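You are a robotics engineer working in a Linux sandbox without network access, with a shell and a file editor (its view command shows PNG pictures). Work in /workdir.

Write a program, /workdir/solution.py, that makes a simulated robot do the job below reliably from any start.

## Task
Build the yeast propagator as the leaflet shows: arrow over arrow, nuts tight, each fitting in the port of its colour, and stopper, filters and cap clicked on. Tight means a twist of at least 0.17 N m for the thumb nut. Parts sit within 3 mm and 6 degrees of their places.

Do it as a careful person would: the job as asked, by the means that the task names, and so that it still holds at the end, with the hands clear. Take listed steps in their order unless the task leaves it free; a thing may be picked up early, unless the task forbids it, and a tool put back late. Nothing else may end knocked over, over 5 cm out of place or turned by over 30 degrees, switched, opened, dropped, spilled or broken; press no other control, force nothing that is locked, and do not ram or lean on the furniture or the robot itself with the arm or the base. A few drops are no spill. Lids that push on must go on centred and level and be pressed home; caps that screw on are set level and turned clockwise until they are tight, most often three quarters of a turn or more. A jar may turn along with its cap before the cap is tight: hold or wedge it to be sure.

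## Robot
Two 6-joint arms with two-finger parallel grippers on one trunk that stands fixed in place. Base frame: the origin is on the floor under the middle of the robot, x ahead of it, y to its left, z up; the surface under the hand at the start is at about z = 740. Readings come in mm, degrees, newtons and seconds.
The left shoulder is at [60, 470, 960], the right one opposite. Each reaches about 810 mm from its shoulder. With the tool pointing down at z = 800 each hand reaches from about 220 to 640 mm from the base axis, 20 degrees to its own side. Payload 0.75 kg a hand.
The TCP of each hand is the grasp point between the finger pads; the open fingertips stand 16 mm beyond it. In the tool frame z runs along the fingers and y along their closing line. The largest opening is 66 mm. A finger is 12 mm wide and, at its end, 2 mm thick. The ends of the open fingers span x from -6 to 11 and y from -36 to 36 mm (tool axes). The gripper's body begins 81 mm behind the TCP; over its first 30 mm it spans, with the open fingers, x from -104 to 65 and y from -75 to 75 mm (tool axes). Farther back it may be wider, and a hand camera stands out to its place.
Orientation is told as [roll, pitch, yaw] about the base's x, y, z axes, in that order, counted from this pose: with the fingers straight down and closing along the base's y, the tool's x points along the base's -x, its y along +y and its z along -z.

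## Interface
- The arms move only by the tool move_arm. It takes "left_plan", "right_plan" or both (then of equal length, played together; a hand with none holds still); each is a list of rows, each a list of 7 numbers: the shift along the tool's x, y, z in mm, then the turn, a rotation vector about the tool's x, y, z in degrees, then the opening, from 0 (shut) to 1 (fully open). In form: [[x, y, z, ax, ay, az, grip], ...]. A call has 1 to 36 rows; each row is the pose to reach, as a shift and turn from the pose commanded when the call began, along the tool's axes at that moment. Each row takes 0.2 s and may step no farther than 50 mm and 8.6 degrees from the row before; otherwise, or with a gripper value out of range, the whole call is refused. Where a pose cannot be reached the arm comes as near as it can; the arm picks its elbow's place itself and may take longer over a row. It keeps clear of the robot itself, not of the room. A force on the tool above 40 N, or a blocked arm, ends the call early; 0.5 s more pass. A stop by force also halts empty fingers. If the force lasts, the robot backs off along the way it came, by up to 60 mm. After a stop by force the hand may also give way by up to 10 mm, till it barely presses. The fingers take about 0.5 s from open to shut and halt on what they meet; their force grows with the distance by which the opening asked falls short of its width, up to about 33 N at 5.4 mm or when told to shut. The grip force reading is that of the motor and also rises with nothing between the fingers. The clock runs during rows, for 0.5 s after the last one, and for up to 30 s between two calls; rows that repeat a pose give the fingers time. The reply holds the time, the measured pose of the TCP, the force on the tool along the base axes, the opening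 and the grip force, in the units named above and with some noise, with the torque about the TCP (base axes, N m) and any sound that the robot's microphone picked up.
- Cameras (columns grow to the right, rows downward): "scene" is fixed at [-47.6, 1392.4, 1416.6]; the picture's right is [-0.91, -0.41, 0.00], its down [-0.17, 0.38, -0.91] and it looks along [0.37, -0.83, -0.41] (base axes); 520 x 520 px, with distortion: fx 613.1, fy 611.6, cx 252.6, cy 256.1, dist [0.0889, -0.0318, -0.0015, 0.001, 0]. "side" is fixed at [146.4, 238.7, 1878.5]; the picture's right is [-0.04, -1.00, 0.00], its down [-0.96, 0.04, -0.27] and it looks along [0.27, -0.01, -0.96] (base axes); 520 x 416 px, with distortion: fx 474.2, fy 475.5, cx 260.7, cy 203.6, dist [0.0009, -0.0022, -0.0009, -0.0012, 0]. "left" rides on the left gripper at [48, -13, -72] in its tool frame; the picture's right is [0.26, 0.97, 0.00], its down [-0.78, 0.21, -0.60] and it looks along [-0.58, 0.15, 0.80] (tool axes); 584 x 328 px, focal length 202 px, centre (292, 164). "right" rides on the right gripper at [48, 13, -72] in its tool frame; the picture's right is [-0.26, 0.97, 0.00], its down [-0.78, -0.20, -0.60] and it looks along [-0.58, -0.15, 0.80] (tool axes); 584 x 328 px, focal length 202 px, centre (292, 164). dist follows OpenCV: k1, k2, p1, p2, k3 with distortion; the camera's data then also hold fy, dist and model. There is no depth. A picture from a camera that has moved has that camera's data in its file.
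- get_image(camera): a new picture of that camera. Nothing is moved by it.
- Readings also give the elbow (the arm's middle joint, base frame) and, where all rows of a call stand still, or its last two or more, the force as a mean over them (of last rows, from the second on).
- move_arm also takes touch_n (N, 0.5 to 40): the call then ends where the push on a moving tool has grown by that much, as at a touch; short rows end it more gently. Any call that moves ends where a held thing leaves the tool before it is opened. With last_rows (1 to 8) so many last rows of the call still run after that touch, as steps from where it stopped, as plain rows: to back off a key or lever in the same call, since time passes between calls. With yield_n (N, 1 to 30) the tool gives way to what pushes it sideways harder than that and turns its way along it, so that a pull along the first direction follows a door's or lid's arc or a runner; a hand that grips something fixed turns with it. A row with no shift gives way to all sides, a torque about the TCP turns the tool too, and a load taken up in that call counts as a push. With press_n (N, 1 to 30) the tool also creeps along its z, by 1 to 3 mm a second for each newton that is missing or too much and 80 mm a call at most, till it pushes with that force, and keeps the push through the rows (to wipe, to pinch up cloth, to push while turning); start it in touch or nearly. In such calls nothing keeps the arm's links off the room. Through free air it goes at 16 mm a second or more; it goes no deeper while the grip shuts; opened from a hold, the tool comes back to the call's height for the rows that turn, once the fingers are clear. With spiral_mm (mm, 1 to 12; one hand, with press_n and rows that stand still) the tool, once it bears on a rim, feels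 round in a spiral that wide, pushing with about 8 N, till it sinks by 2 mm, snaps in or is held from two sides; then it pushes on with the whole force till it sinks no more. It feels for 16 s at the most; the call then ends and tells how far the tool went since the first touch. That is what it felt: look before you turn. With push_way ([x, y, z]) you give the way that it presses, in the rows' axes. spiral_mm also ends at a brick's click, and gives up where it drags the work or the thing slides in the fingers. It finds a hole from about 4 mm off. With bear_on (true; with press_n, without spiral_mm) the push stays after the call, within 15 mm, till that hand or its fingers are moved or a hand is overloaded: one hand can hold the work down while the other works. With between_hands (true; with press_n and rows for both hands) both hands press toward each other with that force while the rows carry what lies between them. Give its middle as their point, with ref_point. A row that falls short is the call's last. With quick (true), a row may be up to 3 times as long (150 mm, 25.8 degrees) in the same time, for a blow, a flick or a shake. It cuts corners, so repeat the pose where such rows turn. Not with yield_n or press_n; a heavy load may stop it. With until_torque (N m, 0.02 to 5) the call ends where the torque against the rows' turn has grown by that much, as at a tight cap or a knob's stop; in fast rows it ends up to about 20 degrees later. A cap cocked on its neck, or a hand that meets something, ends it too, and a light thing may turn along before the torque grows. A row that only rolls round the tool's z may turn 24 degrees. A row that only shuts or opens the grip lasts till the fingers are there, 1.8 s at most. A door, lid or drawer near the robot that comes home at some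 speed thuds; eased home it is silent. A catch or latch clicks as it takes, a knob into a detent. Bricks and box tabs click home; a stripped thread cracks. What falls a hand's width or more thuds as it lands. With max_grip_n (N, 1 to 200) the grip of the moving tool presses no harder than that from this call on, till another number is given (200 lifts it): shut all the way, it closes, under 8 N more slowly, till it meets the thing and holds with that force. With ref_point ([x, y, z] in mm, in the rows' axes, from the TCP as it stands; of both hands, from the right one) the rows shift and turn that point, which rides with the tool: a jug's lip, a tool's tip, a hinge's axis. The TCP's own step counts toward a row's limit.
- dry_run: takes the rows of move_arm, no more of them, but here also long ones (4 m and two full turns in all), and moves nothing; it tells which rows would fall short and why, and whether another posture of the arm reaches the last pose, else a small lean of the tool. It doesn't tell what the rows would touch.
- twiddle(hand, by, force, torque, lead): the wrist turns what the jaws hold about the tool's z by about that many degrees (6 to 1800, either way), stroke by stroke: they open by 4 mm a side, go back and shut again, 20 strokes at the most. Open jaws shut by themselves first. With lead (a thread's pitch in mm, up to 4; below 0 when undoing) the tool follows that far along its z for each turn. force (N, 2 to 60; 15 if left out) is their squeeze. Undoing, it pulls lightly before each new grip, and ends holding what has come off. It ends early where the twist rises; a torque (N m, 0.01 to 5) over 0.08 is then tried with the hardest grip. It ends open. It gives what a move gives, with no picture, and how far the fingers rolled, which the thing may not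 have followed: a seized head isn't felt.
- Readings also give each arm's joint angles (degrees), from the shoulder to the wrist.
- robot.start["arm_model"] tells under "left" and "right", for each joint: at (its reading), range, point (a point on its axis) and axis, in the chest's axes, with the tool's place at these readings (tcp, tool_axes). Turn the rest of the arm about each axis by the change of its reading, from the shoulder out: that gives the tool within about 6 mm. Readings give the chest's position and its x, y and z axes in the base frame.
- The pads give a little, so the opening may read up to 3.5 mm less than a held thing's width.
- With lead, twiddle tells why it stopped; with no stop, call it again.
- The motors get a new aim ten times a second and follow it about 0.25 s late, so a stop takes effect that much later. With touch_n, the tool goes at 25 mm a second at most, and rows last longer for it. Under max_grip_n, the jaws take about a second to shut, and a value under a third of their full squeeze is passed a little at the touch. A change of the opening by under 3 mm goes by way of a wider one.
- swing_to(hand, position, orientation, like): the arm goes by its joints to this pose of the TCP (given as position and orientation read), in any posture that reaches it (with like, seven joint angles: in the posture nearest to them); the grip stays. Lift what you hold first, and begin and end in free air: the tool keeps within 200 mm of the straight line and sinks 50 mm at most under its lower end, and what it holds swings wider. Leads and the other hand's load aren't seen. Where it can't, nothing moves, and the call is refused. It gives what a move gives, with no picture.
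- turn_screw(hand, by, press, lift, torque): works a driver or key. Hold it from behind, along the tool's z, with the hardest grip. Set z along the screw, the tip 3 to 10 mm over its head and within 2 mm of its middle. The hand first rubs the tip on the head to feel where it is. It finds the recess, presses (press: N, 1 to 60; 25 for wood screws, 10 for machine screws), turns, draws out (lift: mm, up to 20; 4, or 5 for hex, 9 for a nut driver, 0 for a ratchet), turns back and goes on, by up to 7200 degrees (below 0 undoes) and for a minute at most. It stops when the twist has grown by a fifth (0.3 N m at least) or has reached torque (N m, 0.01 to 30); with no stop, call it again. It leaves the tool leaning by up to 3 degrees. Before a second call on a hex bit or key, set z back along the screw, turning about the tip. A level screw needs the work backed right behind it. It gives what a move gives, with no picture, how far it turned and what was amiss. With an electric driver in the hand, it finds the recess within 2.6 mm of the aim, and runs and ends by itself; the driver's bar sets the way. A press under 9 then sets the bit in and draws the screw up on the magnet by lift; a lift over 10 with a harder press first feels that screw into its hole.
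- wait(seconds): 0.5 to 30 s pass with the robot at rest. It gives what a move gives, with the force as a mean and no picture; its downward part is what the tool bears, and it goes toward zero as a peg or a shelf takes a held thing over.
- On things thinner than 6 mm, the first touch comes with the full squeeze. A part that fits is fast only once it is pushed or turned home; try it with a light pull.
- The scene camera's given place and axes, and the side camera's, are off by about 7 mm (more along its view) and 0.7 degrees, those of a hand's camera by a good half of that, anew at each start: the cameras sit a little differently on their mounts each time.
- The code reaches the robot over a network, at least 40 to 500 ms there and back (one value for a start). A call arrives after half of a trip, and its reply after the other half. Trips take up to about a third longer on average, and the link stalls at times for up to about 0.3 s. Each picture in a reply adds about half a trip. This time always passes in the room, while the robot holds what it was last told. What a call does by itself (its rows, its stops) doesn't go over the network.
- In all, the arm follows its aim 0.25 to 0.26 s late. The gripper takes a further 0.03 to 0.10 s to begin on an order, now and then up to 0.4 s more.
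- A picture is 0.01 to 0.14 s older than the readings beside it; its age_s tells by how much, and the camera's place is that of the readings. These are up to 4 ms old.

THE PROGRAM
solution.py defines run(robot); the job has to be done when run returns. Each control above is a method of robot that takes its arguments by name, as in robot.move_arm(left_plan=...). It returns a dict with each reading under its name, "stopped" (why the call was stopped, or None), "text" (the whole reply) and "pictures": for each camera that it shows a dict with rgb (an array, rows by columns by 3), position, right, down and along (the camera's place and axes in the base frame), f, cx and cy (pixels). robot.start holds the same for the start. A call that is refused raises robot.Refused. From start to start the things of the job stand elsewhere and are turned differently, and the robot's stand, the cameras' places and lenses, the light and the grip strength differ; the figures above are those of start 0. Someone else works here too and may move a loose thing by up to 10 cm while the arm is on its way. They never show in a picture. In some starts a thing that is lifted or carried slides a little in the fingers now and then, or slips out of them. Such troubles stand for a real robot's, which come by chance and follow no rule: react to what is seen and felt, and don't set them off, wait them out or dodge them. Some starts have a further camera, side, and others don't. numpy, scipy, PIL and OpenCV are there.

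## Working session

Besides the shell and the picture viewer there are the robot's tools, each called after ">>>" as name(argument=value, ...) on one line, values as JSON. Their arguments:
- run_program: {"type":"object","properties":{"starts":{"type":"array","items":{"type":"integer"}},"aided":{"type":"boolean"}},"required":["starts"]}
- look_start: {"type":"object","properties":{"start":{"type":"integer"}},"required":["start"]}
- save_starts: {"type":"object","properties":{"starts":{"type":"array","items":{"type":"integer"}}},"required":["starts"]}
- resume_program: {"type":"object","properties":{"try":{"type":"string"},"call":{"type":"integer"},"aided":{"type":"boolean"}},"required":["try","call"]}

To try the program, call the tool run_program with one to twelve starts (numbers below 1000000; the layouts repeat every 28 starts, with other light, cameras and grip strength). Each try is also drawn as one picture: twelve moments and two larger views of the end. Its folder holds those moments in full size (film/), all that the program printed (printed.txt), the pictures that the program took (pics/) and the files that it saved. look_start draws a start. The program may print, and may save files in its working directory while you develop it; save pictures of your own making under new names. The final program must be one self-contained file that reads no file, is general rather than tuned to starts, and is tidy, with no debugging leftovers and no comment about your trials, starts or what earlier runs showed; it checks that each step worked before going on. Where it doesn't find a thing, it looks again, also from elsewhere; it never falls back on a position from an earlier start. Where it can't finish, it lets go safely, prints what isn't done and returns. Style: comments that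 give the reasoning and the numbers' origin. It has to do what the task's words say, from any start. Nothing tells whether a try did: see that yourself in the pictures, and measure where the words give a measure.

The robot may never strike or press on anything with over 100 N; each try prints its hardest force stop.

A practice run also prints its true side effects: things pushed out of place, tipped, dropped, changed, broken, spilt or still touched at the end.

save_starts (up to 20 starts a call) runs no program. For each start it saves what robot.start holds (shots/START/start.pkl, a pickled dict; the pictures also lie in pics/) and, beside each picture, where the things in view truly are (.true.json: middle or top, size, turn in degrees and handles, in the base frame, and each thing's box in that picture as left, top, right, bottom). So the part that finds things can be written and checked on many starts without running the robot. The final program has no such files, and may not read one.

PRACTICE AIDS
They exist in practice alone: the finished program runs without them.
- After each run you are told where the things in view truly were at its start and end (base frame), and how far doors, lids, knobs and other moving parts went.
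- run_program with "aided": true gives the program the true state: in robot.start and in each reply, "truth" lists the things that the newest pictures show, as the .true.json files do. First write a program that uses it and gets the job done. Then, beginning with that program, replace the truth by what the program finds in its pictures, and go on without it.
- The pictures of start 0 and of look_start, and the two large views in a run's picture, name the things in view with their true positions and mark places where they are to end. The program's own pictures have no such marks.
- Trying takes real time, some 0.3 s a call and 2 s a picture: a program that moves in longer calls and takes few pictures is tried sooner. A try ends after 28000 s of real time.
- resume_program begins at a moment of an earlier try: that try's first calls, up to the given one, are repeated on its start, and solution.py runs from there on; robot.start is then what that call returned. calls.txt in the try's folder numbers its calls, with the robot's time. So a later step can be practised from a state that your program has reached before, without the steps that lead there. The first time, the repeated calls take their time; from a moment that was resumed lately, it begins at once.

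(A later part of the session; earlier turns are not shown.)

```bash
cd /workdir; cat src/a_geometry.py src/b_shapes.py src/c_estimate.py
```

```text
"""Builds the yeast propagator of the leaflet with two soft arms and their hand cameras.

The arms' readings are off by several degrees, while the fits leave half a millimetre. So the
program first calibrates each arm against the parts themselves, and then keeps one estimate of
arms and parts that every further picture refines. Lengths are in mm, angles in degrees.
"""
import contextlib
import copy
import functools
import itertools

import cv2
import numpy as np
from scipy.optimize import nnls
from scipy.spatial import ConvexHull
from scipy.spatial.transform import Rotation

TABLE = 740.0
RAD = np.pi / 180
X, Y, Z = np.eye(3)
norm = np.linalg.norm
log = keep = lambda *a: None  # DEBUG


class Trouble(Exception):
    """A step did not work out; the text tells how."""


# ---------------------------------------------------------------------------- poses

def pose(at=(0, 0, 0), turn=(0, 0, 0)):
    """A 4 x 4 pose from a place and a rotation vector."""
    T = np.eye(4)
    T[:3, :3] = cv2.Rodrigues(np.asarray(turn, float) * RAD)[0]
    T[:3, 3] = at
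    return T


def spin(axis, angle):
    return pose(turn=axis * angle)


def inverse(T):
    out = np.eye(4)
    out[:3, :3] = T[:3, :3].T
    out[:3, 3] = -T[:3, 3] @ T[:3, :3]
    return out


def carry(T, points):
    return np.asarray(points, float) @ T[:3, :3].T + T[:3, 3]


def turn_of(T):
    return Rotation.from_matrix(T[:3, :3]).as_rotvec(degrees=True)


def placed(T, at):
    out = T.copy()
    out[:3, 3] = at
    return out


def shifted(T, by):
    return placed(T, T[:3, 3] + by)


def bearing(v):
    return np.arctan2(v[1], v[0]) / RAD


def polar(radius, angle, z=0.0):
    angle = np.asarray(angle, float) * RAD
    return np.stack(np.broadcast_arrays(radius * np.cos(angle), radius * np.sin(angle), z), -1)


def wrap(angle, period=360):
    return (angle + period / 2) % period - period / 2


def lean(T):
    """Angle between a pose's z axis and the vertical."""
    return np.arccos(np.clip(T[2, 2], -1, 1)) / RAD


# ---------------------------------------------------------------------------- kinematics

DOWN = spin(Y, 180)                    # the tool's orientation that reads [0, 0, 0]
UPPER_ARM = np.array([59.55, 0, 300])  # link lengths, from the joints' places in arm_model
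FOREARM = 300.0
HAND = 199.8
LOWEST = np.array([-170, -101, 5, -170, -101, -168.])    # the joints' ranges, less a margin
HIGHEST = np.array([170, 67.5, 175, 170, 122, 168.])


def hand(at, heading, tilt=0.0):
    """A tool pose with a level closing line. The fingers lean by tilt towards the heading."""
    return pose(at, Z * heading) @ spin(Y, -tilt) @ DOWN


def heading_of(T):
    return wrap(bearing(T[:3, 1]) - 90)


def forward(q):
    """Tool pose, joint axes and points on them for joint angles q, seen from the shoulder."""
    T, axes, points = np.eye(4), [], []
    links = (0 * Z, UPPER_ARM, FOREARM * Z, 0 * Z, 0 * Z, 0 * Z)
    for axis, angle, link in zip((Z, Y, Y, Z, Y, Z), q, (0 * Z,) + links):
        T = T @ pose(link, axis * angle)
        axes.append(T[:3, :3] @ axis)
        points.append(T[:3, 3])
    return T @ pose(HAND * Z), np.array(axes), np.array(points)


def backward(T, roll=0.0):
    """Joint angles for a tool pose seen from the shoulder, and the reach that is left over. Of the
    wrist's two postures it takes the one whose forearm roll is nearer to roll."""
    wrist = T[:3, 3] - HAND * T[:3, 2]
    upper, far = norm(UPPER_ARM), norm(wrist)
    crook = np.arctan2(UPPER_ARM[0], UPPER_ARM[2])
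    bend = np.arccos(np.clip((far ** 2 - upper ** 2 - FOREARM ** 2) / (2 * upper * FOREARM), -1, 1))
    shoulder = (np.arctan2(norm(wrist[:2]), wrist[2]) - crook
                - np.arctan2(FOREARM * np.sin(bend), upper + FOREARM * np.cos(bend)))
    q = [bearing(wrist), shoulder / RAD, (bend + crook) / RAD]
    rest = inverse(spin(Z, q[0]) @ spin(Y, q[1] + q[2])) @ T
    side = 1 if rest[:3, 2] @ polar(1, roll) >= 0 else -1
    q += [bearing(side * rest[:2, 2]), side * lean(rest), bearing(side * rest[2, :2] * (-1, 1))]
    return np.array(q), upper + FOREARM - far


# ---------------------------------------------------------------------------- shapes

def tube(radius, low, high, edges='', bore=0.0, at=(0, 0)):
    """An upright tube. Edges that show in pictures: top, bottom, inner top, inner foot, sides."""
    return (at[0], at[1], bore, radius, low, high), edges


def block(low, high, turn=0.0):
    return carry(spin(Z, turn), list(itertools.product(*zip(low, high))))


def around(make, count):
    """What make(angle) gives, for count equal angles."""
    return [item for k in range(count) for item in make(360 * k / count)]


def arrow(z):
    corners = [(-90.3, 0, z), (-75.3, 9, z), (-75.3, -9, z)]
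    return list(itertools.combinations(corners, 2))


class Shape:
    """Tubes and convex blocks that hide what lies behind them, and edges to fit to pictures."""
    GAP = 0.75      # spacing of the points on the edges

    def __init__(self, tubes=(), blocks=(), lines=(), clear=False):
        self.tubes = np.array([t for t, _ in tubes], float).reshape(-1, 6)
        self.planes = [np.unique(ConvexHull(b).equations.round(5), axis=0) for b in blocks]
        self.clear = clear
        rows = []       # point, tangent, count along the edge, signed radius on a side, edge number
        for (x, y, bore, radius, low, high), edges in tubes:
            centre = np.array([x, y, 0])
            for mark, r, z in (('t', radius, high), ('b', radius, low), ('i', bore, high), ('f', bore, low)):
                if mark in edges:
                    a = np.linspace(0, 360, int(2 * np.pi * r / self.GAP), endpoint=False)
                    self._edge(rows, centre + polar(r, a, z), polar(1, a + 90))
            for r in (radius, -radius) if 's' in edges else ():
                self._edge(rows, self._between(centre + low * Z, centre + high * Z), Z, r)
        for a, b in np.array(lines, float).reshape(-1, 2, 3):
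            self._edge(rows, self._between(a, b), (b - a) / norm(b - a))
        self.edges = np.vstack(rows) if rows else np.zeros((0, 9))
        skin = [np.array([x, y, 0]) + polar(radius, np.linspace(0, 360, 8 + int(radius * 1.3)), z)
                for x, y, _, radius, low, high in self.tubes
                for z in np.linspace(low, high, 2 + int((high - low) / 8))]
        for b in blocks:
            hull = ConvexHull(b)
            skin += [np.linspace(b[i], b[j], 2 + int(norm(b[i] - b[j]) / 6))
                     for face in hull.simplices for i, j in itertools.combinations(face, 2)]
        self.skin = np.unique(np.vstack(skin + [self.edges[::8, :3]]).round(1), axis=0)
        self.middle = (self.skin.min(0) + self.skin.max(0)) / 2
        self.size = norm(self.skin - self.middle, axis=1).max()

    def _between(self, a, b):
        """Points along a straight edge, short of its corners."""
        step = (b - a) / norm(b - a)
        return a + np.arange(1, norm(b - a) - 0.99, self.GAP)[:, None] * step

    @staticmethod
    def _edge(rows, points, tangent, side=0.0):
        part = np.zeros((len(points), 9))
        part[:, :3], part[:, 3:6], part[:, 6] = points, tangent, np.arange(len(points))
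        part[:, 7:] = side, len(rows)
        rows.append(part)

    def outline(self, eye, gap):
        """Edge points about gap apart, as seen from eye, with their tangents and edge numbers."""
        rows = self.edges[self.edges[:, 6] % max(1, round(gap / self.GAP)) == 0]
        away = eye[:2] - rows[:, :2]
        far = norm(away, axis=1) + 1e-9
        angle = np.arctan2(away[:, 1], away[:, 0]) + np.arccos(np.clip(rows[:, 7] / far, -1, 1))
        points = rows[:, :3] + polar(rows[:, 7], angle / RAD)
        keep = far > 1.5 * abs(rows[:, 7])
        return points[keep], rows[keep, 3:6], rows[keep, 8]

    def hides(self, eye, points, margin):
        """Which points lie behind the shape, grown by margin, as seen from eye."""
        rays = points - eye
        hidden = np.zeros(len(points), bool)
        if len(self.tubes):
            x, y, bore, radius, low, high = self.tubes[:1 if self.clear else None].T
            rise = rays[:, 2:] + 1e-9
            ends = np.clip([(low - margin - eye[2]) / rise, (high + margin - eye[2]) / rise], 0, 1)
            first, last = ends.min(0), ends.max(0)
            x, y = eye[0] - x, eye[1] - y
            a = (rays[:, :2] ** 2).sum(1, keepdims=True) + 1e-9
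            b = rays[:, :1] * x + rays[:, 1:2] * y
            nearest, at_first, at_last = (a * t * t + 2 * b * t + x * x + y * y
                                          for t in (np.clip(-b / a, first, last), first, last))
            in_bore = (bore > 0) & (np.maximum(at_first, at_last) < (bore - margin) ** 2)
            hidden |= ((last > first) & (nearest < (radius + margin) ** 2) & ~in_bore).any(1)
        for planes in self.planes:
            rate = rays @ planes[:, :3].T + 1e-12
            cross = (margin - planes[:, :3] @ eye - planes[:, 3]) / rate
            hidden |= (np.where(rate < 0, cross, 0).max(1).clip(0)
                       < np.where(rate > 0, cross, 1).min(1).clip(None, 1))
        return hidden

    def gaps(self, points):
        """Distances of points from the shape, too small rather than too large."""
        gaps = [(points @ p[:, :3].T + p[:, 3]).max(1) for p in self.planes]
        for x, y, bore, radius, low, high in self.tubes:
            r, z = norm(points[:, :2] - (x, y), axis=1), points[:, 2]
            gaps.append(np.max([r - radius, bore - r, z - high, low - z], axis=0))
        return np.min(gaps, axis=0)


# All sizes are measured in close-ups. Each part's origin is the middle of its lowest face; the x
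# axes of stand and head plate point away from their arrows.
STUDS = polar(83.1, [0, 125, -125])
PORTS = {colour: polar(43.1, angle) for colour, angle in dict(
    red=30, white=90, black=150, yellow=-150, green=-90, blue=-30).items()}
SLOT_PITCH = 46.0
RACK_TOP = 108.0

STAND = Shape([tube(100, 0, 32, 'tb'), tube(96, 32, 34), tube(72, 35.5, 45, 'tbf', bore=65.6)]
              + [tube(5, 36, 139.5, 's', at=s) for s in STUDS]
              + [tube(2.9, 139.5, 160, 's', at=s) for s in STUDS], lines=arrow(35.7))
VESSEL = Shape([tube(65, 0, 5, 'b'), tube(65, 5, 100, 'fs', bore=62), tube(69, 100, 105, 'i', bore=62)], clear=True)
CAGE = Shape([tube(60, 0, 4, 'ti', bore=52), tube(7.5, 0, 12), tube(4, 12, 76, 's')],
             around(lambda a: [block((52, -1, 4), (60, 1, 85), a)], 4),
             around(lambda a: [carry(spin(Z, a), [(9, y, 4), (51, y, 4)]) for y in (-3.7, 3.7)]
                    + [carry(spin(Z, a), [(60, 0, 10), (60, 0, 85)])], 4))
IMPELLER = Shape([tube(9, 0, 28, 'ti', bore=4.5)], around(lambda a: [block((9, -1, 0), (25.7, 1, 12), a)], 6),
                 around(lambda a: [carry(spin(Z, a), [(10, y, 12), (25.7, y, 12)]) for y in (-1, 1)]
                        + [carry(spin(Z, a), [(25.7, 0, 4), (25.7, 0, 12)])], 6))
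GASKET = Shape([tube(61.5, 0, 8, 'f', bore=57), tube(69, 8, 12, 'ti', bore=57)])
PLATE = Shape([tube(96, 0, 6.2, 'tb'), tube(14, 6.2, 28, 'ts', bore=8.2)]
              + [tube(11.4, 6.2, 14, 'tb', bore=6, at=p) for p in PORTS.values()]
              + [tube(3.5, 6, 6.2, 't', at=s) for s in STUDS], lines=arrow(6.2))
NUT = Shape([tube(7.5, 0, 10, 'sb'), tube(12.5, 10, 24.2, 'tbs')])
PROBE = Shape([tube(6, 0, 95, 's'), tube(8.9, 95, 125, 'ts'), tube(5, 125, 135, 'ts')])
PIPE = Shape([tube(3, 0, 80, 's'), tube(6, 86, 98), tube(8.9, 98, 120, 'ts'), tube(4, 120, 131, 'ts')])
CONDENSER = Shape([tube(8, 0, 22, 's'), tube(13.2, 22, 66, 's'), tube(13, 66, 72.4, 'tb'), tube(4, 72.4, 83, 'ts')])
STOPPER = Shape([tube(5.7, 0, 11, 's'), tube(8.6, 11, 25.8, 'tbs')])
EXHAUST_FILTER = Shape([tube(8.8, 0, 18, 's'), tube(19, 18, 24, 'tbs'), tube(3.5, 26, 33.3, 'ts')])
AIR_FILTER = Shape([tube(8.8, 0, 18, 's'), tube(15, 18, 24, 'tbs'), tube(3.3, 26, 33.3, 's')])
CAP = Shape([tube(8.05, 0, 18.5, 'tbs'), tube(6.9, 18.5, 19.9, 't')])
RACK = Shape(blocks=[block((-27, -18, 96), (257, 18, RACK_TOP)), block((-27, -33, 0), (257, 33, 6))]
             + [block((x, -18, 6), (x + 5, 18, 96)) for x in (-27, 252)])
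PERIODS = {PLATE: 360, CAGE: 90, IMPELLER: 60}      # the turn after which a part looks the same

# The gripper in the tool's axes. A finger is a wedge whose inner face is y = 0 at its tip.
FINGER = [np.array([(x, y, z) for xs, ys, z in (((-1.3, 8.4), (0, 2), 16), ((-22, 21), (5, 27), -46))
                    for x in xs for y in ys]), block((-24, 5, -81), (32, 42, -46))]
FINGERS = {side: Shape(blocks=[b * (1, side, 1) for b in FINGER]) for side in (1, -1)}
PALM = Shape(blocks=[block((-28, -75, -115), (32, 75, -78)), block((-30, -32, -240), (30, 32, -115)),
                     block((-111, -22, -138), (-28, 22, -90))])
LENS = Shape(blocks=[block((32, -32, -111), (68, 32, -64))])
OPEN = 65.9
# The outline of the open fingers, as the hand's own camera sees it.
FINGERTIPS = Shape(lines=[(np.array(line) + OPEN / 2 * Y) * (1, side, 1) for side in (1, -1) for line in (
    [(8.38, 1.95, 16), (14.47, 15.06, -14)], [(-1.31, 0, 16), (-11.87, 2.88, -14)], [(-1.31, 0, 16), (8.38, 0, 16)])])


# ---------------------------------------------------------------------------- the estimate

def spread(lean=0.0, yaw=0.0, across=0.0, along=0.0):
    """Standard deviations of a frame's turns and shifts, about and along its own axes."""
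    return np.array([lean, lean, yaw, across, across, along], float)


def motions(T, point):
    """Turn and shift of a point, for a degree about and a mm along each axis of a pose."""
    axes = T[:3, :3].T
    return np.block([[axes.T, np.zeros((3, 3))], [np.cross(axes, point - T[:3, 3]).T * RAD, axes.T]])


class World:
    """All frames, with one covariance over the six corrections that each of them may get."""

    def __init__(self):
        self.frames, self.things, self.arms = [], [], []
        self.cov = np.zeros((0, 0))

    def state(self):
        """All that fitting changes, so that a guess can be tried and taken back."""
        return self.cov.copy(), [dict(vars(frame)) for frame in self.frames]

    def restore(self, state):
        self.cov = state[0].copy()
        for frame, values in zip(self.frames, state[1]):
            vars(frame).update(values)

    def absorb(self, effect, information, pull):
        """Kalman step for a measurement of effect @ corrections, given by its normal equations."""
        link = self.cov @ effect.T
        gain = link @ np.linalg.inv(np.eye(6) + information @ effect @ link)
        self.cov -= gain @ information @ link.T
        self.cov = (self.cov + self.cov.T) / 2
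        for frame, step in zip(self.frames, (gain @ pull).reshape(-1, 6)):
            frame.nudge(step)


class Frame:
    """An uncertain pose relative to a parent frame, or to the robot's base."""

    def __init__(self, world, parent, local, sigma):
        self.world, self.parent, self.local = world, parent, local
        self.rows = slice(len(world.cov), len(world.cov) + 6)
        world.frames.append(self)
        world.cov = np.pad(world.cov, (0, 6))
        self.doubt(sigma)

    @property
    def pose(self):
        return self.local if self.parent is None else self.parent.pose @ self.local

    def doubt(self, sigma, keep=1.0):
        """Adds uncertainty, as six standard deviations or as what about() gives. keep is the share
        of the former error that lasts."""
        cov = self.world.cov
        cov[self.rows] *= keep
        cov[:, self.rows] *= keep
        root = np.diag(sigma) if np.ndim(sigma) == 1 else sigma
        cov[self.rows, self.rows] += root @ root.T

    def about(self, T, sigma):
        """Standard deviations about and along the axes of another pose, in this frame's terms."""
        T = inverse(self.pose) @ T
        return motions(T, np.zeros(3)) * sigma

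    def attach(self, parent, sigma, at=None):
        """Hangs the frame on another parent, at a pose in the base frame or where it is."""
        at = self.pose if at is None else at
        self.parent = parent
        self.local = at if parent is None else inverse(parent.pose) @ at
        self.doubt(sigma, keep=0)

    def nudge(self, step):
        self.local = self.local @ pose(step[3:], step[:3])

    def motions(self, point):
        """How a point that rides on this frame moves with each of the frame's corrections."""
        return motions(self.pose, point)

    def effect(self, point):
        """The same for all corrections in the world, through the chain of parents."""
        out = np.zeros((6, len(self.world.cov))) if self.parent is None else self.parent.effect(point)
        out[:, self.rows] = self.motions(point)
        return out


class Chain(Frame):
    """An arm from shoulder to tool. Its six corrections are the offsets of the joints' readings."""

    def __init__(self, world, parent, sigma):
        super().__init__(world, parent, np.eye(4), sigma)
        self.offsets = np.zeros(6)
        self.read(np.zeros(6))

    def read(self, q):
        self.q = q
        self.local, self.axes, self.points = forward(q + self.offsets)

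    def nudge(self, step):
        self.offsets = self.offsets + step
        self.read(self.q)

    def motions(self, point):
        T = self.parent.pose
        axes = self.axes @ T[:3, :3].T
        return np.vstack([axes.T, np.cross(axes, point - carry(T, self.points)).T * RAD])


class Thing(Frame):
    """A frame with a shape. Its play is how far it may have moved without the program's doing."""

    def __init__(self, world, name, shape, parent, local, sigma):
        super().__init__(world, parent, local, sigma)
        self.name, self.shape, self.play = name, shape, spread()

    @property
    def middle(self):
        return carry(self.pose, self.shape.middle)


# ---------------------------------------------------------------------------- pictures

class View:
    """One picture of a hand camera, with the readings of both arms at that moment."""
    STEP = 0.5      # px between the samples across an edge
    SAMPLES = np.random.default_rng(0).normal(size=(6, 700))

    def __init__(self, arm, picture):
        self.arm, self.world = arm, arm.world
        self.rgb, self.f = picture['rgb'], picture['f']
        self.centre = np.array([picture['cx'], picture['cy']]) - 0.5    # pixel 0 spans 0 to 1
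        self.limits = np.array(self.rgb.shape[1::-1]) - 1
        self.readings = [(a, a.chain.q, a.width) for a in self.world.arms]

    def recall(self):
        for arm, q, width in self.readings:
            arm.read(q, width)

    def balanced(self, blur=0.6):
        """The picture with its colour cast taken out, scaled so that the table's brightness is 1."""
        return cv2.GaussianBlur(self.rgb * self.arm.gains.astype(np.float32), (0, 0), blur)

    def image(self):
        return self.balanced()

    def pixels(self, points, camera):
        p = carry(inverse(camera), points)
        return p[..., :2] / np.maximum(p[..., 2:], 1e-3) * self.f + self.centre

    def shows(self, pixels, border=3):
        return ((pixels > border) & (pixels < self.limits - border)).all(-1)

    def unhidden(self, points, eye, things, own=None):
        """Which points neither a thing nor a gripper hides."""
        solids = [(t.shape, t.pose, -0.3 if t is own else 0.0) for t in things if t is own or not t.shape.clear]
        solids += [(shape, T, 1.2 if arm is self.arm else 3.0) for arm in self.world.arms
                   for shape, T in arm.gripper(arm.tool.pose, arm.width)]
        rays = points - eye
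        lengths = norm(rays, axis=1)
        seen = np.ones(len(points), bool)
        for shape, T, margin in solids:
            centre = carry(T, shape.middle) - eye
            along = (rays @ centre / lengths).clip(0, lengths)
            near = seen & (centre @ centre - 2 * along * (rays @ centre / lengths) + along ** 2
                           < (shape.size + 4) ** 2)
            if near.any():
                back = inverse(T)
                seen[near] = ~shape.hides(carry(back, eye), carry(back, points[near]), margin)
        return seen

    def edge_points(self, thing, T, camera):
        """For the thing at pose T: pixels of its visible edges, their normals, and how far each
        moves along its normal when the thing turns about its middle or shifts."""
        eye, middle = camera[:3, 3], carry(T, thing.shape.middle)
        gap = max(2.5 * norm(middle - eye) / self.f, thing.shape.size / 30)
        points, tangents, numbers = thing.shape.outline(carry(inverse(T), eye), gap)
        tangents = tangents @ T[:3, :3].T
        seen = self.shows(self.pixels(carry(T, points), camera))
        if seen.any() and thing.shape is not FINGERTIPS:
            former, thing.local = thing.local, thing.local @ inverse(thing.pose) @ T
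            seen[seen] = self.unhidden(carry(T, points[seen]), eye, self.world.things, thing)
            thing.local = former
        points, tangents = carry(T, points[seen]), tangents[seen]
        pixels = self.pixels(points, camera)
        slopes = np.stack([self.pixels(points + 0.1 * e, camera) - pixels for e in (X, Y, Z)], -1) * 10
        normals = np.einsum('nij,nj->ni', slopes, tangents)[:, ::-1] * (1, -1)
        normals /= norm(normals, axis=1, keepdims=True) + 1e-9
        shift = np.einsum('ni,nij->nj', normals, slopes)
        self.debug_points = points, numbers[seen]  # DEBUG
        return pixels, normals, np.hstack([np.cross(points - middle, shift) * RAD, shift])

    def edges_across(self, pixels, normals, reach, faint):
        """Along each normal: offsets, how surely an edge lies there (0 to 1), and its exact offset."""
        offsets = np.arange(-reach - 1, reach + 1.1, self.STEP)
        colours = 0
        for aside in (-1, 0, 1):
            p = (pixels + aside * normals[:, ::-1] * (1, -1))[:, None] + offsets[:, None] * normals[:, None]
            colours += cv2.remap(self.image, p.astype(np.float32), None, cv2.INTER_LINEAR,
                                 borderMode=cv2.BORDER_REPLICATE) / 3
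        change = colours[:, 3:] - colours[:, :-3]
        grey = change.mean(-1, keepdims=True)
        # Shading changes the brightness and hardly the hue, so a change of hue counts more.
        slope = np.sqrt(grey[..., 0] ** 2 + 3 * ((change - grey) ** 2).sum(-1))
        before, here, after = slope[:, :-2], slope[:, 1:-1], slope[:, 2:]
        offsets = offsets[1:-4] + 1.5 * self.STEP
        contrast = here / (colours[:, 2:-3].mean(-1) + 0.3)
        sure = np.where((here > before) & (here >= after), contrast ** 2 / (contrast ** 2 + faint ** 2), 0)
        exact = offsets + self.STEP * np.clip((before - after) / (2 * (before + after) - 4 * here - 1e-9), -1, 1)
        return offsets, sure.astype(np.float32), exact, contrast

    def best_guess(self, pixels, normals, moves, cov, faint):
        """Tries poses all over the uncertainty, since the nearest edges may be the wrong ones."""
        values, vectors = np.linalg.eigh(cov)
        root = vectors * np.sqrt(values.clip(0))
        moves = moves @ root
        sigma = np.percentile(norm(moves, axis=1), 90)
        if sigma < 0.5:
            return np.zeros(6)
        offsets, sure, _, _ = self.edges_across(pixels, normals, min(3 * sigma + 2, 40) // 1, faint)
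        best, width = np.zeros(6), 1.4
        rows = np.arange(len(pixels))[:, None]
        while width * sigma > 0.4:
            blur = max(0.6, 0.2 * width * sigma) / self.STEP
            near = (cv2.GaussianBlur(sure, (0, 1), blur) * blur * 2.5).clip(0, 1)
            tries = best[:, None] + width * self.SAMPLES
            columns = np.rint((moves @ tries - offsets[0]) / self.STEP).astype(int)
            score = near[rows, columns.clip(0, len(offsets) - 1)].mean(0) - 0.004 * (tries ** 2).sum(0)
            best, width = tries[:, score.argmax()], width * 0.35
        return root @ best

    def match(self, thing):
        """Fits a thing's edges. Gives how surely each point on them was found and the measurement
        for the estimate, or None where too little of the thing is in view."""
        camera, start, middle = self.arm.camera.pose, thing.pose, thing.middle
        effect = thing.effect(middle) - self.arm.camera.effect(middle)
        cov = effect @ self.world.cov @ effect.T
        step = np.zeros(6)
        faint = 0.02 if thing.shape.clear else 0.035    # the contrast of an edge that counts half
        for tolerance in (None, 1.2, 0.8):
            T = pose(middle + step[3:], step[:3]) @ shifted(start, -middle)
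            pixels, normals, moves = self.edge_points(thing, T, camera)
            if len(pixels) < 12:
                return None
            if tolerance is None:
                step = self.best_guess(pixels, normals, moves, cov, faint)
                continue
            _, sure, exact, contrast = self.edges_across(pixels, normals, 3, faint)
            pick = (np.sqrt(contrast) * (sure > 0) * np.exp(-0.5 * (exact / tolerance) ** 2)).argmax(1)
            sure, found = (a[np.arange(len(pick)), pick] for a in (sure, exact))
            found = found + moves @ step
            # Neighbouring points share their errors, so a thing counts as 40 points of 0.35 px at most.
            worth = min(0.5, 40 / len(pixels)) / 0.35 ** 2
            for _ in range(4):
                miss = found - moves @ step
                weights = sure / (1 + (miss / (0.6 * tolerance)) ** 2) ** 2
                information, pull = worth * (moves.T * weights) @ moves, worth * moves.T @ (weights * found)
                step = np.linalg.solve(np.eye(6) + cov @ information, cov @ pull)
        self.last = thing, pixels, miss, sure, moves, step  # DEBUG
        return sure * (abs(miss) < 1.0), effect, information, pull

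    def fit(self, thing):
        """Lets the estimate learn from a thing's edges if they match. Gives how well each point does."""
        if (found := self.match(thing)) is None:
            return []
        if found[0].mean() > MATCH:
            self.world.absorb(*found[1:])
        return found[0].tolist()

    def nearness(self, thing):
        """How large a thing is in the picture; 0 if it is too far or behind the camera."""
        camera, size = self.arm.camera.pose, thing.shape.size
        ray = thing.middle - camera[:3, 3]
        return size / norm(ray) * (len(thing.shape.edges) > 0 and norm(ray) < 420 + size and ray @ camera[:3, 2] > -size)


def track(views, thing, wary):
    """Fits a thing to pictures of one moment, and gives the share of its edges that match. If
    one is wary of it, and it matches clearly better elsewhere within its play, it has moved."""
    def attempt(order):
        hits = {view.arm.tool: view.fit(thing) for view in order}
        every, own = sum(hits.values(), []), hits.get(thing.parent)
        # The camera of the hand that holds it sees at once whether it has slid.
        return every and (np.mean(every), own and np.mean(own), world.state())

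    world = thing.world
    thing.doubt(thing.play * wary / 10)
    start = world.state()
    if not (first := attempt(views)):
        return None
    share, in_hand, state = first
    if wary and (in_hand or share) < (0.8 if in_hand else 0.65):
        needed = max(share + 0.12, 0.5)
        # In the fingers it may slide by more than its play: down by its weight, or up by a push.
        slides = (0, -7, 7, -14, 14) if any(arm.tool is thing.parent for arm in world.arms) else (0,)
        for slide, order in itertools.product(slides, itertools.permutations(views)):
            world.restore(start)
            before = thing.pose  # DEBUG
            thing.local = thing.local @ pose(slide * thing.pose[2, :3])
            thing.doubt(thing.play)
            if (moved := attempt(order)) and moved[0] > needed + abs(slide) / 150:
                log('moved', thing.name, share, moved[0], (thing.pose - before)[:3, 3], turn_of(thing.pose @ inverse(before)))  # DEBUG
                needed = share = moved[0]
                state = moved[2]
        world.restore(state)
    return share


def study(views, wary=()):
    """Fits all things in view, the largest first. Gives the shares of their edges that match."""
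    near = {thing: [view for view in views if view.nearness(thing)] for thing in views[0].world.things}
    order = sorted(near, key=lambda thing: -max(view.nearness(thing) for view in views))
    shares = {thing: track(near[thing], thing, thing in wary) for thing in order}
    return {thing: share for thing, share in shares.items() if share is not None}


# Shares of a thing's edges: from MATCH on a fit is trusted, and under ABSENT the thing is not there.
# On the bare table about 0.1 of them seem to match.
MATCH, ABSENT = 0.42, 0.3
```

```bash
cd /workdir; cat src/d_eye.py src/e_find.py
```

```text
# ---------------------------------------------------------------------------- an arm's readings

class Limb:
    """Where an arm truly is: its readings, corrected by what the pictures have taught."""
    SLACK = spread(0.06, 0.06, 0.3, 0.3)    # what joint offsets and camera mount leave unexplained

    def __init__(self, world, side, start):
        self.world, self.side = world, side
        sign = 1 if side == 'left' else -1
        self.signs = np.array([-sign, 1, 0, 1, -sign, 1, -sign])    # of the seven joint readings
        self.shoulder = np.array(start['chest position']).round() + start['arm_model'][side]['point'][1]
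        self.base = Frame(world, None, pose(self.shoulder), spread(0.1, 0.1, 2, 2))
        self.chain = Chain(world, self.base, (1.5, 1.5, 1.5, 4, 4, 5))
        self.tool = Frame(world, self.chain, np.eye(4), self.SLACK)
        # The camera's given place, less a small offset of its own, is a reading of the tool's pose.
        read, seen = self.reading(start), self.camera_reading(start['pictures'][side])
        self.mount = placed(inverse(read) @ seen, (48.35, -12.8 * sign, -72.4))
        self.camera_offset = (seen - read @ self.mount)[:3, 3]
        self.camera = Frame(world, self.tool, self.mount, spread(0.4, 0.4, 2.5, 6))
        self.tips = Thing(world, 'fingertips', FINGERTIPS, self.tool, np.eye(4), spread(0.05, 0.05, 0.1, 0.2))
        self.gains = np.ones(3)
        self.note(start)
        world.arms.append(self)

    def reading(self, reply):
        T = pose(reply[self.side + '_position'])
        T[:3, :3] = Rotation.from_euler('xyz', reply[self.side + '_orientation'], degrees=True).as_matrix()
        return T @ DOWN

    @staticmethod
    def camera_reading(picture):
        u, _, v = np.linalg.svd(np.transpose([picture['right'], picture['down'], picture['along']]))
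        T = pose(picture['position'])
        T[:3, :3] = u @ v
        return T

    def joints(self, reading, roll):
        return backward(shifted(reading, -self.shoulder), roll)[0]

    def note(self, reply):
        roll = reply[self.side + '_joint angles'][4] * self.signs[4]
        self.read(self.joints(self.reading(reply), roll), reply[self.side + '_grip_width'])

    def read(self, q, width):
        """Takes new readings. What was learnt about the slack fades as the joints turn."""
        keep = np.exp(-max(0, norm(q - self.chain.q) - 0.1) / 25)
        self.tool.local = pose(keep * self.tool.local[:3, 3], keep * turn_of(self.tool.local))
        self.tool.doubt(self.SLACK * np.sqrt(1 - keep ** 2), keep)
        self.chain.read(q)
        self.width = width

    def view(self, picture):
        reading = shifted(self.camera_reading(picture), -self.camera_offset) @ inverse(self.mount)
        self.read(self.joints(reading, self.chain.q[3]), self.width)
        return View(self, picture)

    @staticmethod
    def gripper(T, width):
        """The gripper's solids at tool pose T."""
        return [(PALM, T)] + [(FINGERS[s], T @ pose(s * width / 2 * Y)) for s in FINGERS]


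# ---------------------------------------------------------------------------- colours

TABLE_COLOUR = np.array([0.945, 1.095, 0.96])    # relative to grey
TABLE_AREA = np.array([[250, -420], [760, 830]])    # x and y between which parts are looked for
HUES = dict(red=(-15, 8), gasket=(4, 18), orange=(15, 32), yellow=(39, 60), green=(115, 165),
            blue=(200, 235), purple=(250, 290))


def balance(arm, views):
    """Sets a camera's colour gains from the table, which fills most of the work area."""
    colours = []
    ground = np.mgrid[270:660:10, -300:700:10, TABLE:TABLE + 1].reshape(3, -1).T
    for view in views:
        view.recall()
        pixels = view.pixels(ground, arm.camera.pose)
        columns, rows = pixels[view.shows(pixels)].astype(int).T
        colours.append(view.rgb[rows, columns].astype(float))
    colours = np.vstack(colours)
    colours = colours[colours.mean(1) > 0.55 * np.percentile(colours.mean(1), 85)]     # not the fingers
    tint = colours / colours.mean(1, keepdims=True)
    table = norm(tint - np.median(tint, 0), axis=1) < 0.04
    arm.gains = TABLE_COLOUR / np.median(colours[table], 0)


def paints(view):
    """How much each pixel has of each colour, from 0 to 1."""
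    image = view.balanced(0.8)
    hue, saturation, value = cv2.split(cv2.cvtColor(image, cv2.COLOR_RGB2HSV))
    vivid = ((saturation - 0.3) / 0.2).clip(0, 1) * (value > 0.25)
    out = {name: vivid * (abs(wrap(hue - (a + b) / 2)) < (b - a) / 2) for name, (a, b) in HUES.items()}
    light = image.mean(-1)
    greenness = (image[..., 1] - (image[..., 0] + image[..., 2]) / 2) / (light + 0.01)
    out['black'] = ((0.55 - light) / 0.2).clip(0, 1) * (1 - vivid)
    out['grey'] = ((0.12 - greenness) / 0.1).clip(0, 1) * (1 - vivid) * (1 - out['black'])
    out['white'] = out['grey'] * ((light - 1.0) / 0.2).clip(0, 1)
    out['clear'] = ((0.145 - greenness) / 0.03).clip(-1, 1) * (greenness > 0.06) * (1 - vivid)
    return out


# ---------------------------------------------------------------------------- first calibration

def find_fingers(arm, views):
    """Places a camera by its hand's fingers. They alone stay put in all its views, so the median
    of these shows their outline; flattening the dark tones hides the edges within them."""
    world, outline = arm.world, copy.copy(views[0])
    outline.image = np.median([view.image for view in views], 0).clip(0.35).astype(np.float32)
    outline.recall()
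    start, results = world.state(), []
    for depth in range(-12, 16, 3):
        world.restore(start)
        arm.camera.nudge(np.array([0, 0, 0, 0, 0, depth]))
        results.append((np.mean(outline.fit(arm.tips) or 0), world.state()))
    share, state = max(results, key=lambda r: r[0])
    log('fingers', arm.side, [r[0] for r in results])  # DEBUG
    if share < 0.85:
        raise Trouble(f'the {arm.side} camera does not show its fingers')
    world.restore(state)
    for view in views[:4]:
        view.recall()
        view.fit(arm.tips)


def spots(view):
    """Small coloured patches that lie whole in the picture: colour and ray in the camera's axes."""
    found, colours = [], paints(view)
    fingers = cv2.morphologyEx((colours['black'] > 0.5).astype(np.uint8), cv2.MORPH_OPEN, np.ones((25, 25)))
    fingers = cv2.dilate(fingers, np.ones((7, 7)))
    for colour in ('red', 'orange', 'yellow', 'green', 'blue', 'purple'):
        mask = (colours[colour] > 0.5).astype(np.uint8)
        for contour in cv2.findContours(mask, cv2.RETR_EXTERNAL, cv2.CHAIN_APPROX_NONE)[0]:
            rim, moments = contour[:, 0], cv2.moments(cv2.convexHull(contour))
            if (20 < moments['m00'] < 1500 and cv2.contourArea(contour) > 0.7 * moments['m00']
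                    and view.shows(rim, 1).all() and not fingers[rim[:, 1], rim[:, 0]].any()):
                centre = np.array([moments['m10'], moments['m01']]) / moments['m00']
                found.append((colour, np.append((centre - view.centre) / view.f, 1)))
    return found


def agree(world, views):
    """Corrects the arms until spots of one colour fall on the same places in all the views."""
    seen = [(view, spots(view)) for view in views]
    level = TABLE + 15      # the mean height of ports, arrows and small parts

    def pairs():
        places, slopes, colours, owners = [], [], [], []
        for number, (view, found) in enumerate(seen):
            view.recall()
            camera = view.arm.camera.pose
            effect = view.arm.camera.effect(camera[:3, 3])
            effect[:, view.arm.tool.rows] = 0
            for colour, ray in found:
                ray = camera[:3, :3] @ ray
                reach = ray * (level - camera[2, 3]) / min(ray[2], -1e-3)
                place = camera[:3, 3] + reach
                if norm(reach) < 520 and 230 < place[0] < 640 and -420 < place[1] < 760:
                    shift = effect[3:] + np.cross(effect[:3].T, reach).T * RAD
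                    places.append(place[:2])
                    slopes.append(shift[:2] - np.outer(ray[:2] / ray[2], shift[2]))
                    colours.append(colour)
                    owners.append((number, world.arms.index(view.arm)))
        places, slopes, colours, owners = map(np.array, (places, slopes, colours, owners))
        if len(places) < 12:
            raise Trouble('the survey shows too few parts')
        i, j = np.nonzero((colours[:, None] == colours) & (owners[:, :1] < owners[:, 0]))
        near = norm(places[i] - places[j], axis=1) < 160
        i, j = i[near], j[near]
        return places[i] - places[j], slopes[i] - slopes[j], owners[i, 1], owners[j, 1]

    def apply(step):
        for frame, part in zip(world.frames, step.reshape(-1, 6)):
            frame.nudge(part)

    prior = np.linalg.inv(world.cov + 1e-9 * np.eye(len(world.cov)))
    total = np.zeros(len(prior))
    gaps, slopes, first, second = pairs()
    for number, arm in enumerate(world.arms):
        # The wrist's offsets are large enough to pair the wrong spots, so they are tried out first.
        own = (first == number) & (second == number)
        tries = np.zeros((len(prior), 9 ** 3))
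        tries[arm.chain.rows][3:] = np.mgrid[-10:11:2.5, -10:11:2.5, -10:11:2.5].reshape(3, -1)
        misses = ((gaps[own, :, None] + slopes[own] @ tries) ** 2).sum(1)
        total += tries[:, np.exp(-misses / (2 * 12 ** 2)).sum(0).argmax()]
    apply(total)
    for radius in (20, 16, 13, 10, 8, 6, 5, 4, 4):
        gaps, slopes, _, _ = pairs()
        weights = np.exp(-(gaps ** 2).sum(1) / (2 * radius ** 2)) / (2 * radius ** 2)
        information = np.einsum('p,pai,paj->ij', weights, slopes, slopes) + prior
        step = -np.linalg.solve(information, np.einsum('p,pai,pa->i', weights, slopes, gaps) + prior @ total)
        total += step
        apply(step)
    world.cov = np.linalg.inv(information)


# ---------------------------------------------------------------------------- finding parts

def ring(colour, height, inner, outer, weight=1.0, at=(0, 0)):
    return colour, height, inner, outer, weight, np.array(at[:2], float)


def patch(colour, height, radius):
    """A patch of a colour with none of it around."""
    return [ring(colour, height, 0, radius - 2), ring(colour, height, radius + 5, radius + 12, -1)]


# What an upright part looks like in slices at its own heights. Rings off the axis tell its yaw.
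LOOKS = {
    STAND: [ring('blue', 36, 0, 60, 0.5), ring('blue', 36, 76, 96, 0.5), ring('blue', 36, 66, 72, -0.5),
            ring('blue', 36, 108, 116, -0.5), ring('orange', 36, 0, 5, 0.5, at=(-81, 0))],
    PLATE: [ring('grey', 6, 58, 94), ring('grey', 6, 100, 110, -1), ring('orange', 6, 0, 5, 0.5, at=(-81, 0))],
    GASKET: [ring('gasket', 10, 58, 68)],
    CAGE: [ring('grey', 3, 53, 59, 1.3), ring('grey', 3, 64, 72, -0.7), ring('grey', 3, 25, 47, -0.6)]
          + [ring('grey', 3, 0, 3, 0.03, at=polar(r, a)) for r in (25, 40) for a in (0, 90, 180, 270)],
    VESSEL: [ring('clear', z, a, b, w) for z in (2, 50, 103) for a, b, w in ((45, 63, 0.22), (70, 85, -0.22))],
    NUT: patch('orange', 18, 12),
    EXHAUST_FILTER: patch('purple', 22, 19),
    CAP: patch('yellow', 12, 8),
    STOPPER: patch('black', 19, 9),
    IMPELLER: [ring('grey', 8, 9, 22, 1.4), ring('grey', 8, 29, 36, -1.4), ring('grey', 28, 5, 8, 0.4)]
              + [ring('grey', 10, 0, 2, 0.02, at=polar(20, a)) for a in range(0, 360, 60)],
    AIR_FILTER: [ring('white', 24, 0, 13), ring('grey', 24, 21, 28, -1)],
}


# How a fallen fitting lies: its angle from upright, given by the radii of its two ends, then the
# place of its coloured part along its axis, and places where it is bare.
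FALLEN = {PROBE: (88.3, 110, (15, 35, 55, 75)), PIPE: (86.6, 109, (15, 35, 55, 75)), CONDENSER: (90, 69, (10, 30, 50))}


def lying(shape, angle):
    """The pose of a part that has fallen over by an angle, on the plane z = 0."""
    T = spin(Y, angle) @ pose(-shape.middle)
    return shifted(T, -carry(T, shape.skin)[:, 2].min() * Z)


def fallen(shape, colour):
    """What a fallen fitting looks like, and its pose."""
    angle, head, shaft = FALLEN[shape]
    T = lying(shape, angle)
    head, *shaft = carry(T, np.outer((head, *shaft), Z))
    return [ring(colour, 14, 0, 6, at=head)] + [ring('grey', 8, 0, 2, 1 / len(shaft), at=p) for p in shaft], T


class Plan:
    """Views laid over each other on level planes: what truly lies in a plane falls together."""
    CELL = 2.0

    def __init__(self, views):
        self.xs, self.ys = (np.arange(a, b, self.CELL) for a, b in zip(*TABLE_AREA + [[-110], [110]]))
        self.grid = np.stack(np.meshgrid(self.xs, self.ys, indexing='ij'), -1)
        self.inside = ((self.grid > TABLE_AREA[0]) & (self.grid < TABLE_AREA[1])).all(-1)
        self.views, self.layers, self.slices = views, [], {}
        for view in views:
            view.recall()
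            camera = view.arm.camera.pose
            pixels = np.mgrid[1.5:view.limits[1]:4, 1.5:view.limits[0]:4][::-1].transpose(1, 2, 0)
            rays = np.dstack([(pixels - view.centre) / view.f, np.ones(pixels.shape[:2])]) @ camera[:3, :3].T
            rays /= norm(rays, axis=2, keepdims=True)
            free = view.unhidden(camera[:3, 3] + 130 * rays.reshape(-1, 3), camera[:3, 3], things=[])
            # Steep and near looks count most: they see the finest and are the least often hidden.
            worth = (free.reshape(rays.shape[:2]) * (-rays[..., 2]).clip(0) ** 3).astype(np.float32)
            worth = cv2.resize(cv2.erode(worth, np.ones((3, 3))), view.rgb.shape[1::-1])
            lens = np.array([[view.f, 0, view.centre[0]], [0, view.f, view.centre[1]], [0, 0, 1]])
            self.layers.append((lens @ inverse(camera)[:3], worth * (250 / (camera[2, 3] - TABLE)) ** 2, paints(view)))

    def slice(self, colour, height):
        """The mean share of a colour over the plane at a height above the table."""
        if (colour, height) not in self.slices:
            total = np.zeros(self.grid.shape, np.float32)
            cells = np.array([[0, self.CELL, self.xs[0]], [self.CELL, 0, self.ys[0]], [0, 0, TABLE + height], [0, 0, 1]])
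            for projection, worth, colours in self.layers:
                warp = projection @ cells
                ahead = warp[2, 1] * np.arange(len(self.xs))[:, None] + warp[2, 0] * np.arange(len(self.ys)) > -warp[2, 2]
                layer = np.dstack([colours[colour] * worth, worth]).astype(np.float32)
                cv2.add(total, cv2.warpPerspective(layer, warp, ahead.shape[::-1], flags=cv2.INTER_LINEAR | cv2.WARP_INVERSE_MAP),
                        total, ahead.view(np.uint8))
            self.slices[colour, height] = total[..., 0] / (total[..., 1] + 0.1)
        return self.slices[colour, height]

    def response(self, colour, height, inner, outer, weight):
        steps = np.arange(-(outer // self.CELL), outer // self.CELL + 1) * self.CELL
        radii = np.hypot(steps[:, None], steps)
        kernel = ((radii >= inner) & (radii <= outer)).astype(np.float32)
        return cv2.filter2D(self.slice(colour, height), -1, kernel * weight / kernel.sum())

    def guesses(self, looks, allowed):
        """The best scores and poses for a part's looks among the allowed cells."""
        anchor = looks[0][5]
        centred = sum(self.response(*r[:5]) for r in looks if (r[5] == anchor).all())
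        centred = np.where(allowed & self.inside, centred, -9)
        aside = [(self.response(*r[:5]), r[5] - anchor) for r in looks if (r[5] != anchor).any()]
        yaws, found = np.arange(-180, 180), []
        for _ in range(4):
            cell = np.unravel_index(centred.argmax(), centred.shape)
            scores = np.full(len(yaws), centred[cell])
            for response, at in aside:
                i, j = np.rint(cell + polar(norm(at), yaws + bearing(at))[:, :2] / self.CELL).astype(int).T
                scores += response[i.clip(0, len(self.xs) - 1), j.clip(0, len(self.ys) - 1)]
            scores = cv2.blur(np.tile(scores, 3)[None], (5, 1))[0, 360:720]
            found.append((scores.max(), pose((*self.grid[cell], TABLE), Z * yaws[scores.argmax()]) @ pose((*-anchor, 0))))
            centred[norm(self.grid - self.grid[cell], axis=-1) < 15] = -9
        return [f for f in found if f[0] > max(f[0] for f in found) - 0.3]

    def free(self, shape, things):
        """The cells where a shape would not stand in one of the things."""
        allowed = np.ones(self.grid.shape[:2], bool)
        radius = footprint(shape) if shape is not RACK else 10
        for thing in things:
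            T = thing.pose
            if thing.shape is RACK:
                local = (self.grid - T[:2, 3]) @ T[:2, :2]
                allowed &= (abs(local - (115, 0)) > np.array([140, 25]) + radius - 8).any(-1)
            elif thing.parent is None:
                allowed &= norm(self.grid - thing.middle[:2], axis=-1) > footprint(thing.shape) + radius - 8
        return allowed

    def locate(self, thing, postures, riders=(), near=None):
        """Puts a thing where its colours are and its edges, or those of what rides on it, match
        best. postures are pairs of its looks and its pose on the table. Tells whether it is there."""
        world = thing.world
        others = [t for t in world.things if t is not thing]
        allowed = self.free(thing.shape, others)
        if near is not None:
            allowed &= norm(self.grid - near[:2], axis=-1) < 140
        world.things = others + [thing] + [t for t in riders if t not in others]
        start, results = world.state(), []
        for looks, rest in postures:
            sigma = spread(0, 3 * any(r[5].any() for r in looks), 4, 0)
            for score, T in self.guesses(looks, allowed):
                for yaw in (0, -6, 6) if thing.shape is STAND else (0,):    # pillars look alike
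                    world.restore(start)
                    thing.attach(None, spread(), T @ spin(Z, yaw) @ rest)
                    thing.play = thing.about(T, sigma)
                    thing.doubt(thing.play)
                    results.append((score, self.match([t for t in (thing, *riders) if len(t.shape.edges)]), world.state()))
        score, share, state = max(results, key=lambda r: r[0] + 2 * r[1])
        log('locate', thing.name, [(round(a, 2), round(b, 2)) for a, b, _ in results])  # DEBUG
        found = share > MATCH and score > (0.08 if thing.shape is VESSEL else 0.3)
        world.restore(state if found else start)
        if not found:
            world.things = others
        return found

    def confirm(self, thing, parent, seat):
        """Tells whether a lost thing is in a seat, and if so puts it there."""
        world, start = thing.world, thing.world.state()
        world.things.append(thing)
        thing.attach(parent, spread(0.5, 15 * (thing.shape in PERIODS), 0.5, 1.5), parent.pose @ seat)
        if self.match([thing]) > MATCH + 0.1:
            thing.play = spread(1, 0, 1, 1)
            return True
        world.things.pop()
        world.restore(start)
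        return False

    def match(self, things):
        """The mean share of edges that match in the views that show the things best."""
        points = np.vstack([carry(t.pose, t.shape.skin[::1 + len(t.shape.skin) // 40]) for t in things])
        others = [t for t in things[0].world.things if t not in things]
        merits = {}
        for view in self.views:
            view.recall()
            camera = view.arm.camera.pose
            shown = points[view.shows(view.pixels(points, camera))]
            if len(shown):
                merits[view] = (view.unhidden(shown, camera[:3, 3], others).sum()
                                / norm(points.mean(0) - camera[:3, 3]))
        shares = []
        for view in sorted(merits, key=merits.get, reverse=True)[:4]:
            view.recall()
            for thing in things:
                found = view.match(thing)
                if found is not None:
                    shares.append(found[0].mean())
                    view.world.absorb(*found[1:])
        return np.mean(shares) if shares else 0.0


def footprint(shape):
    return norm(shape.skin[:, :2], axis=1).max()
```

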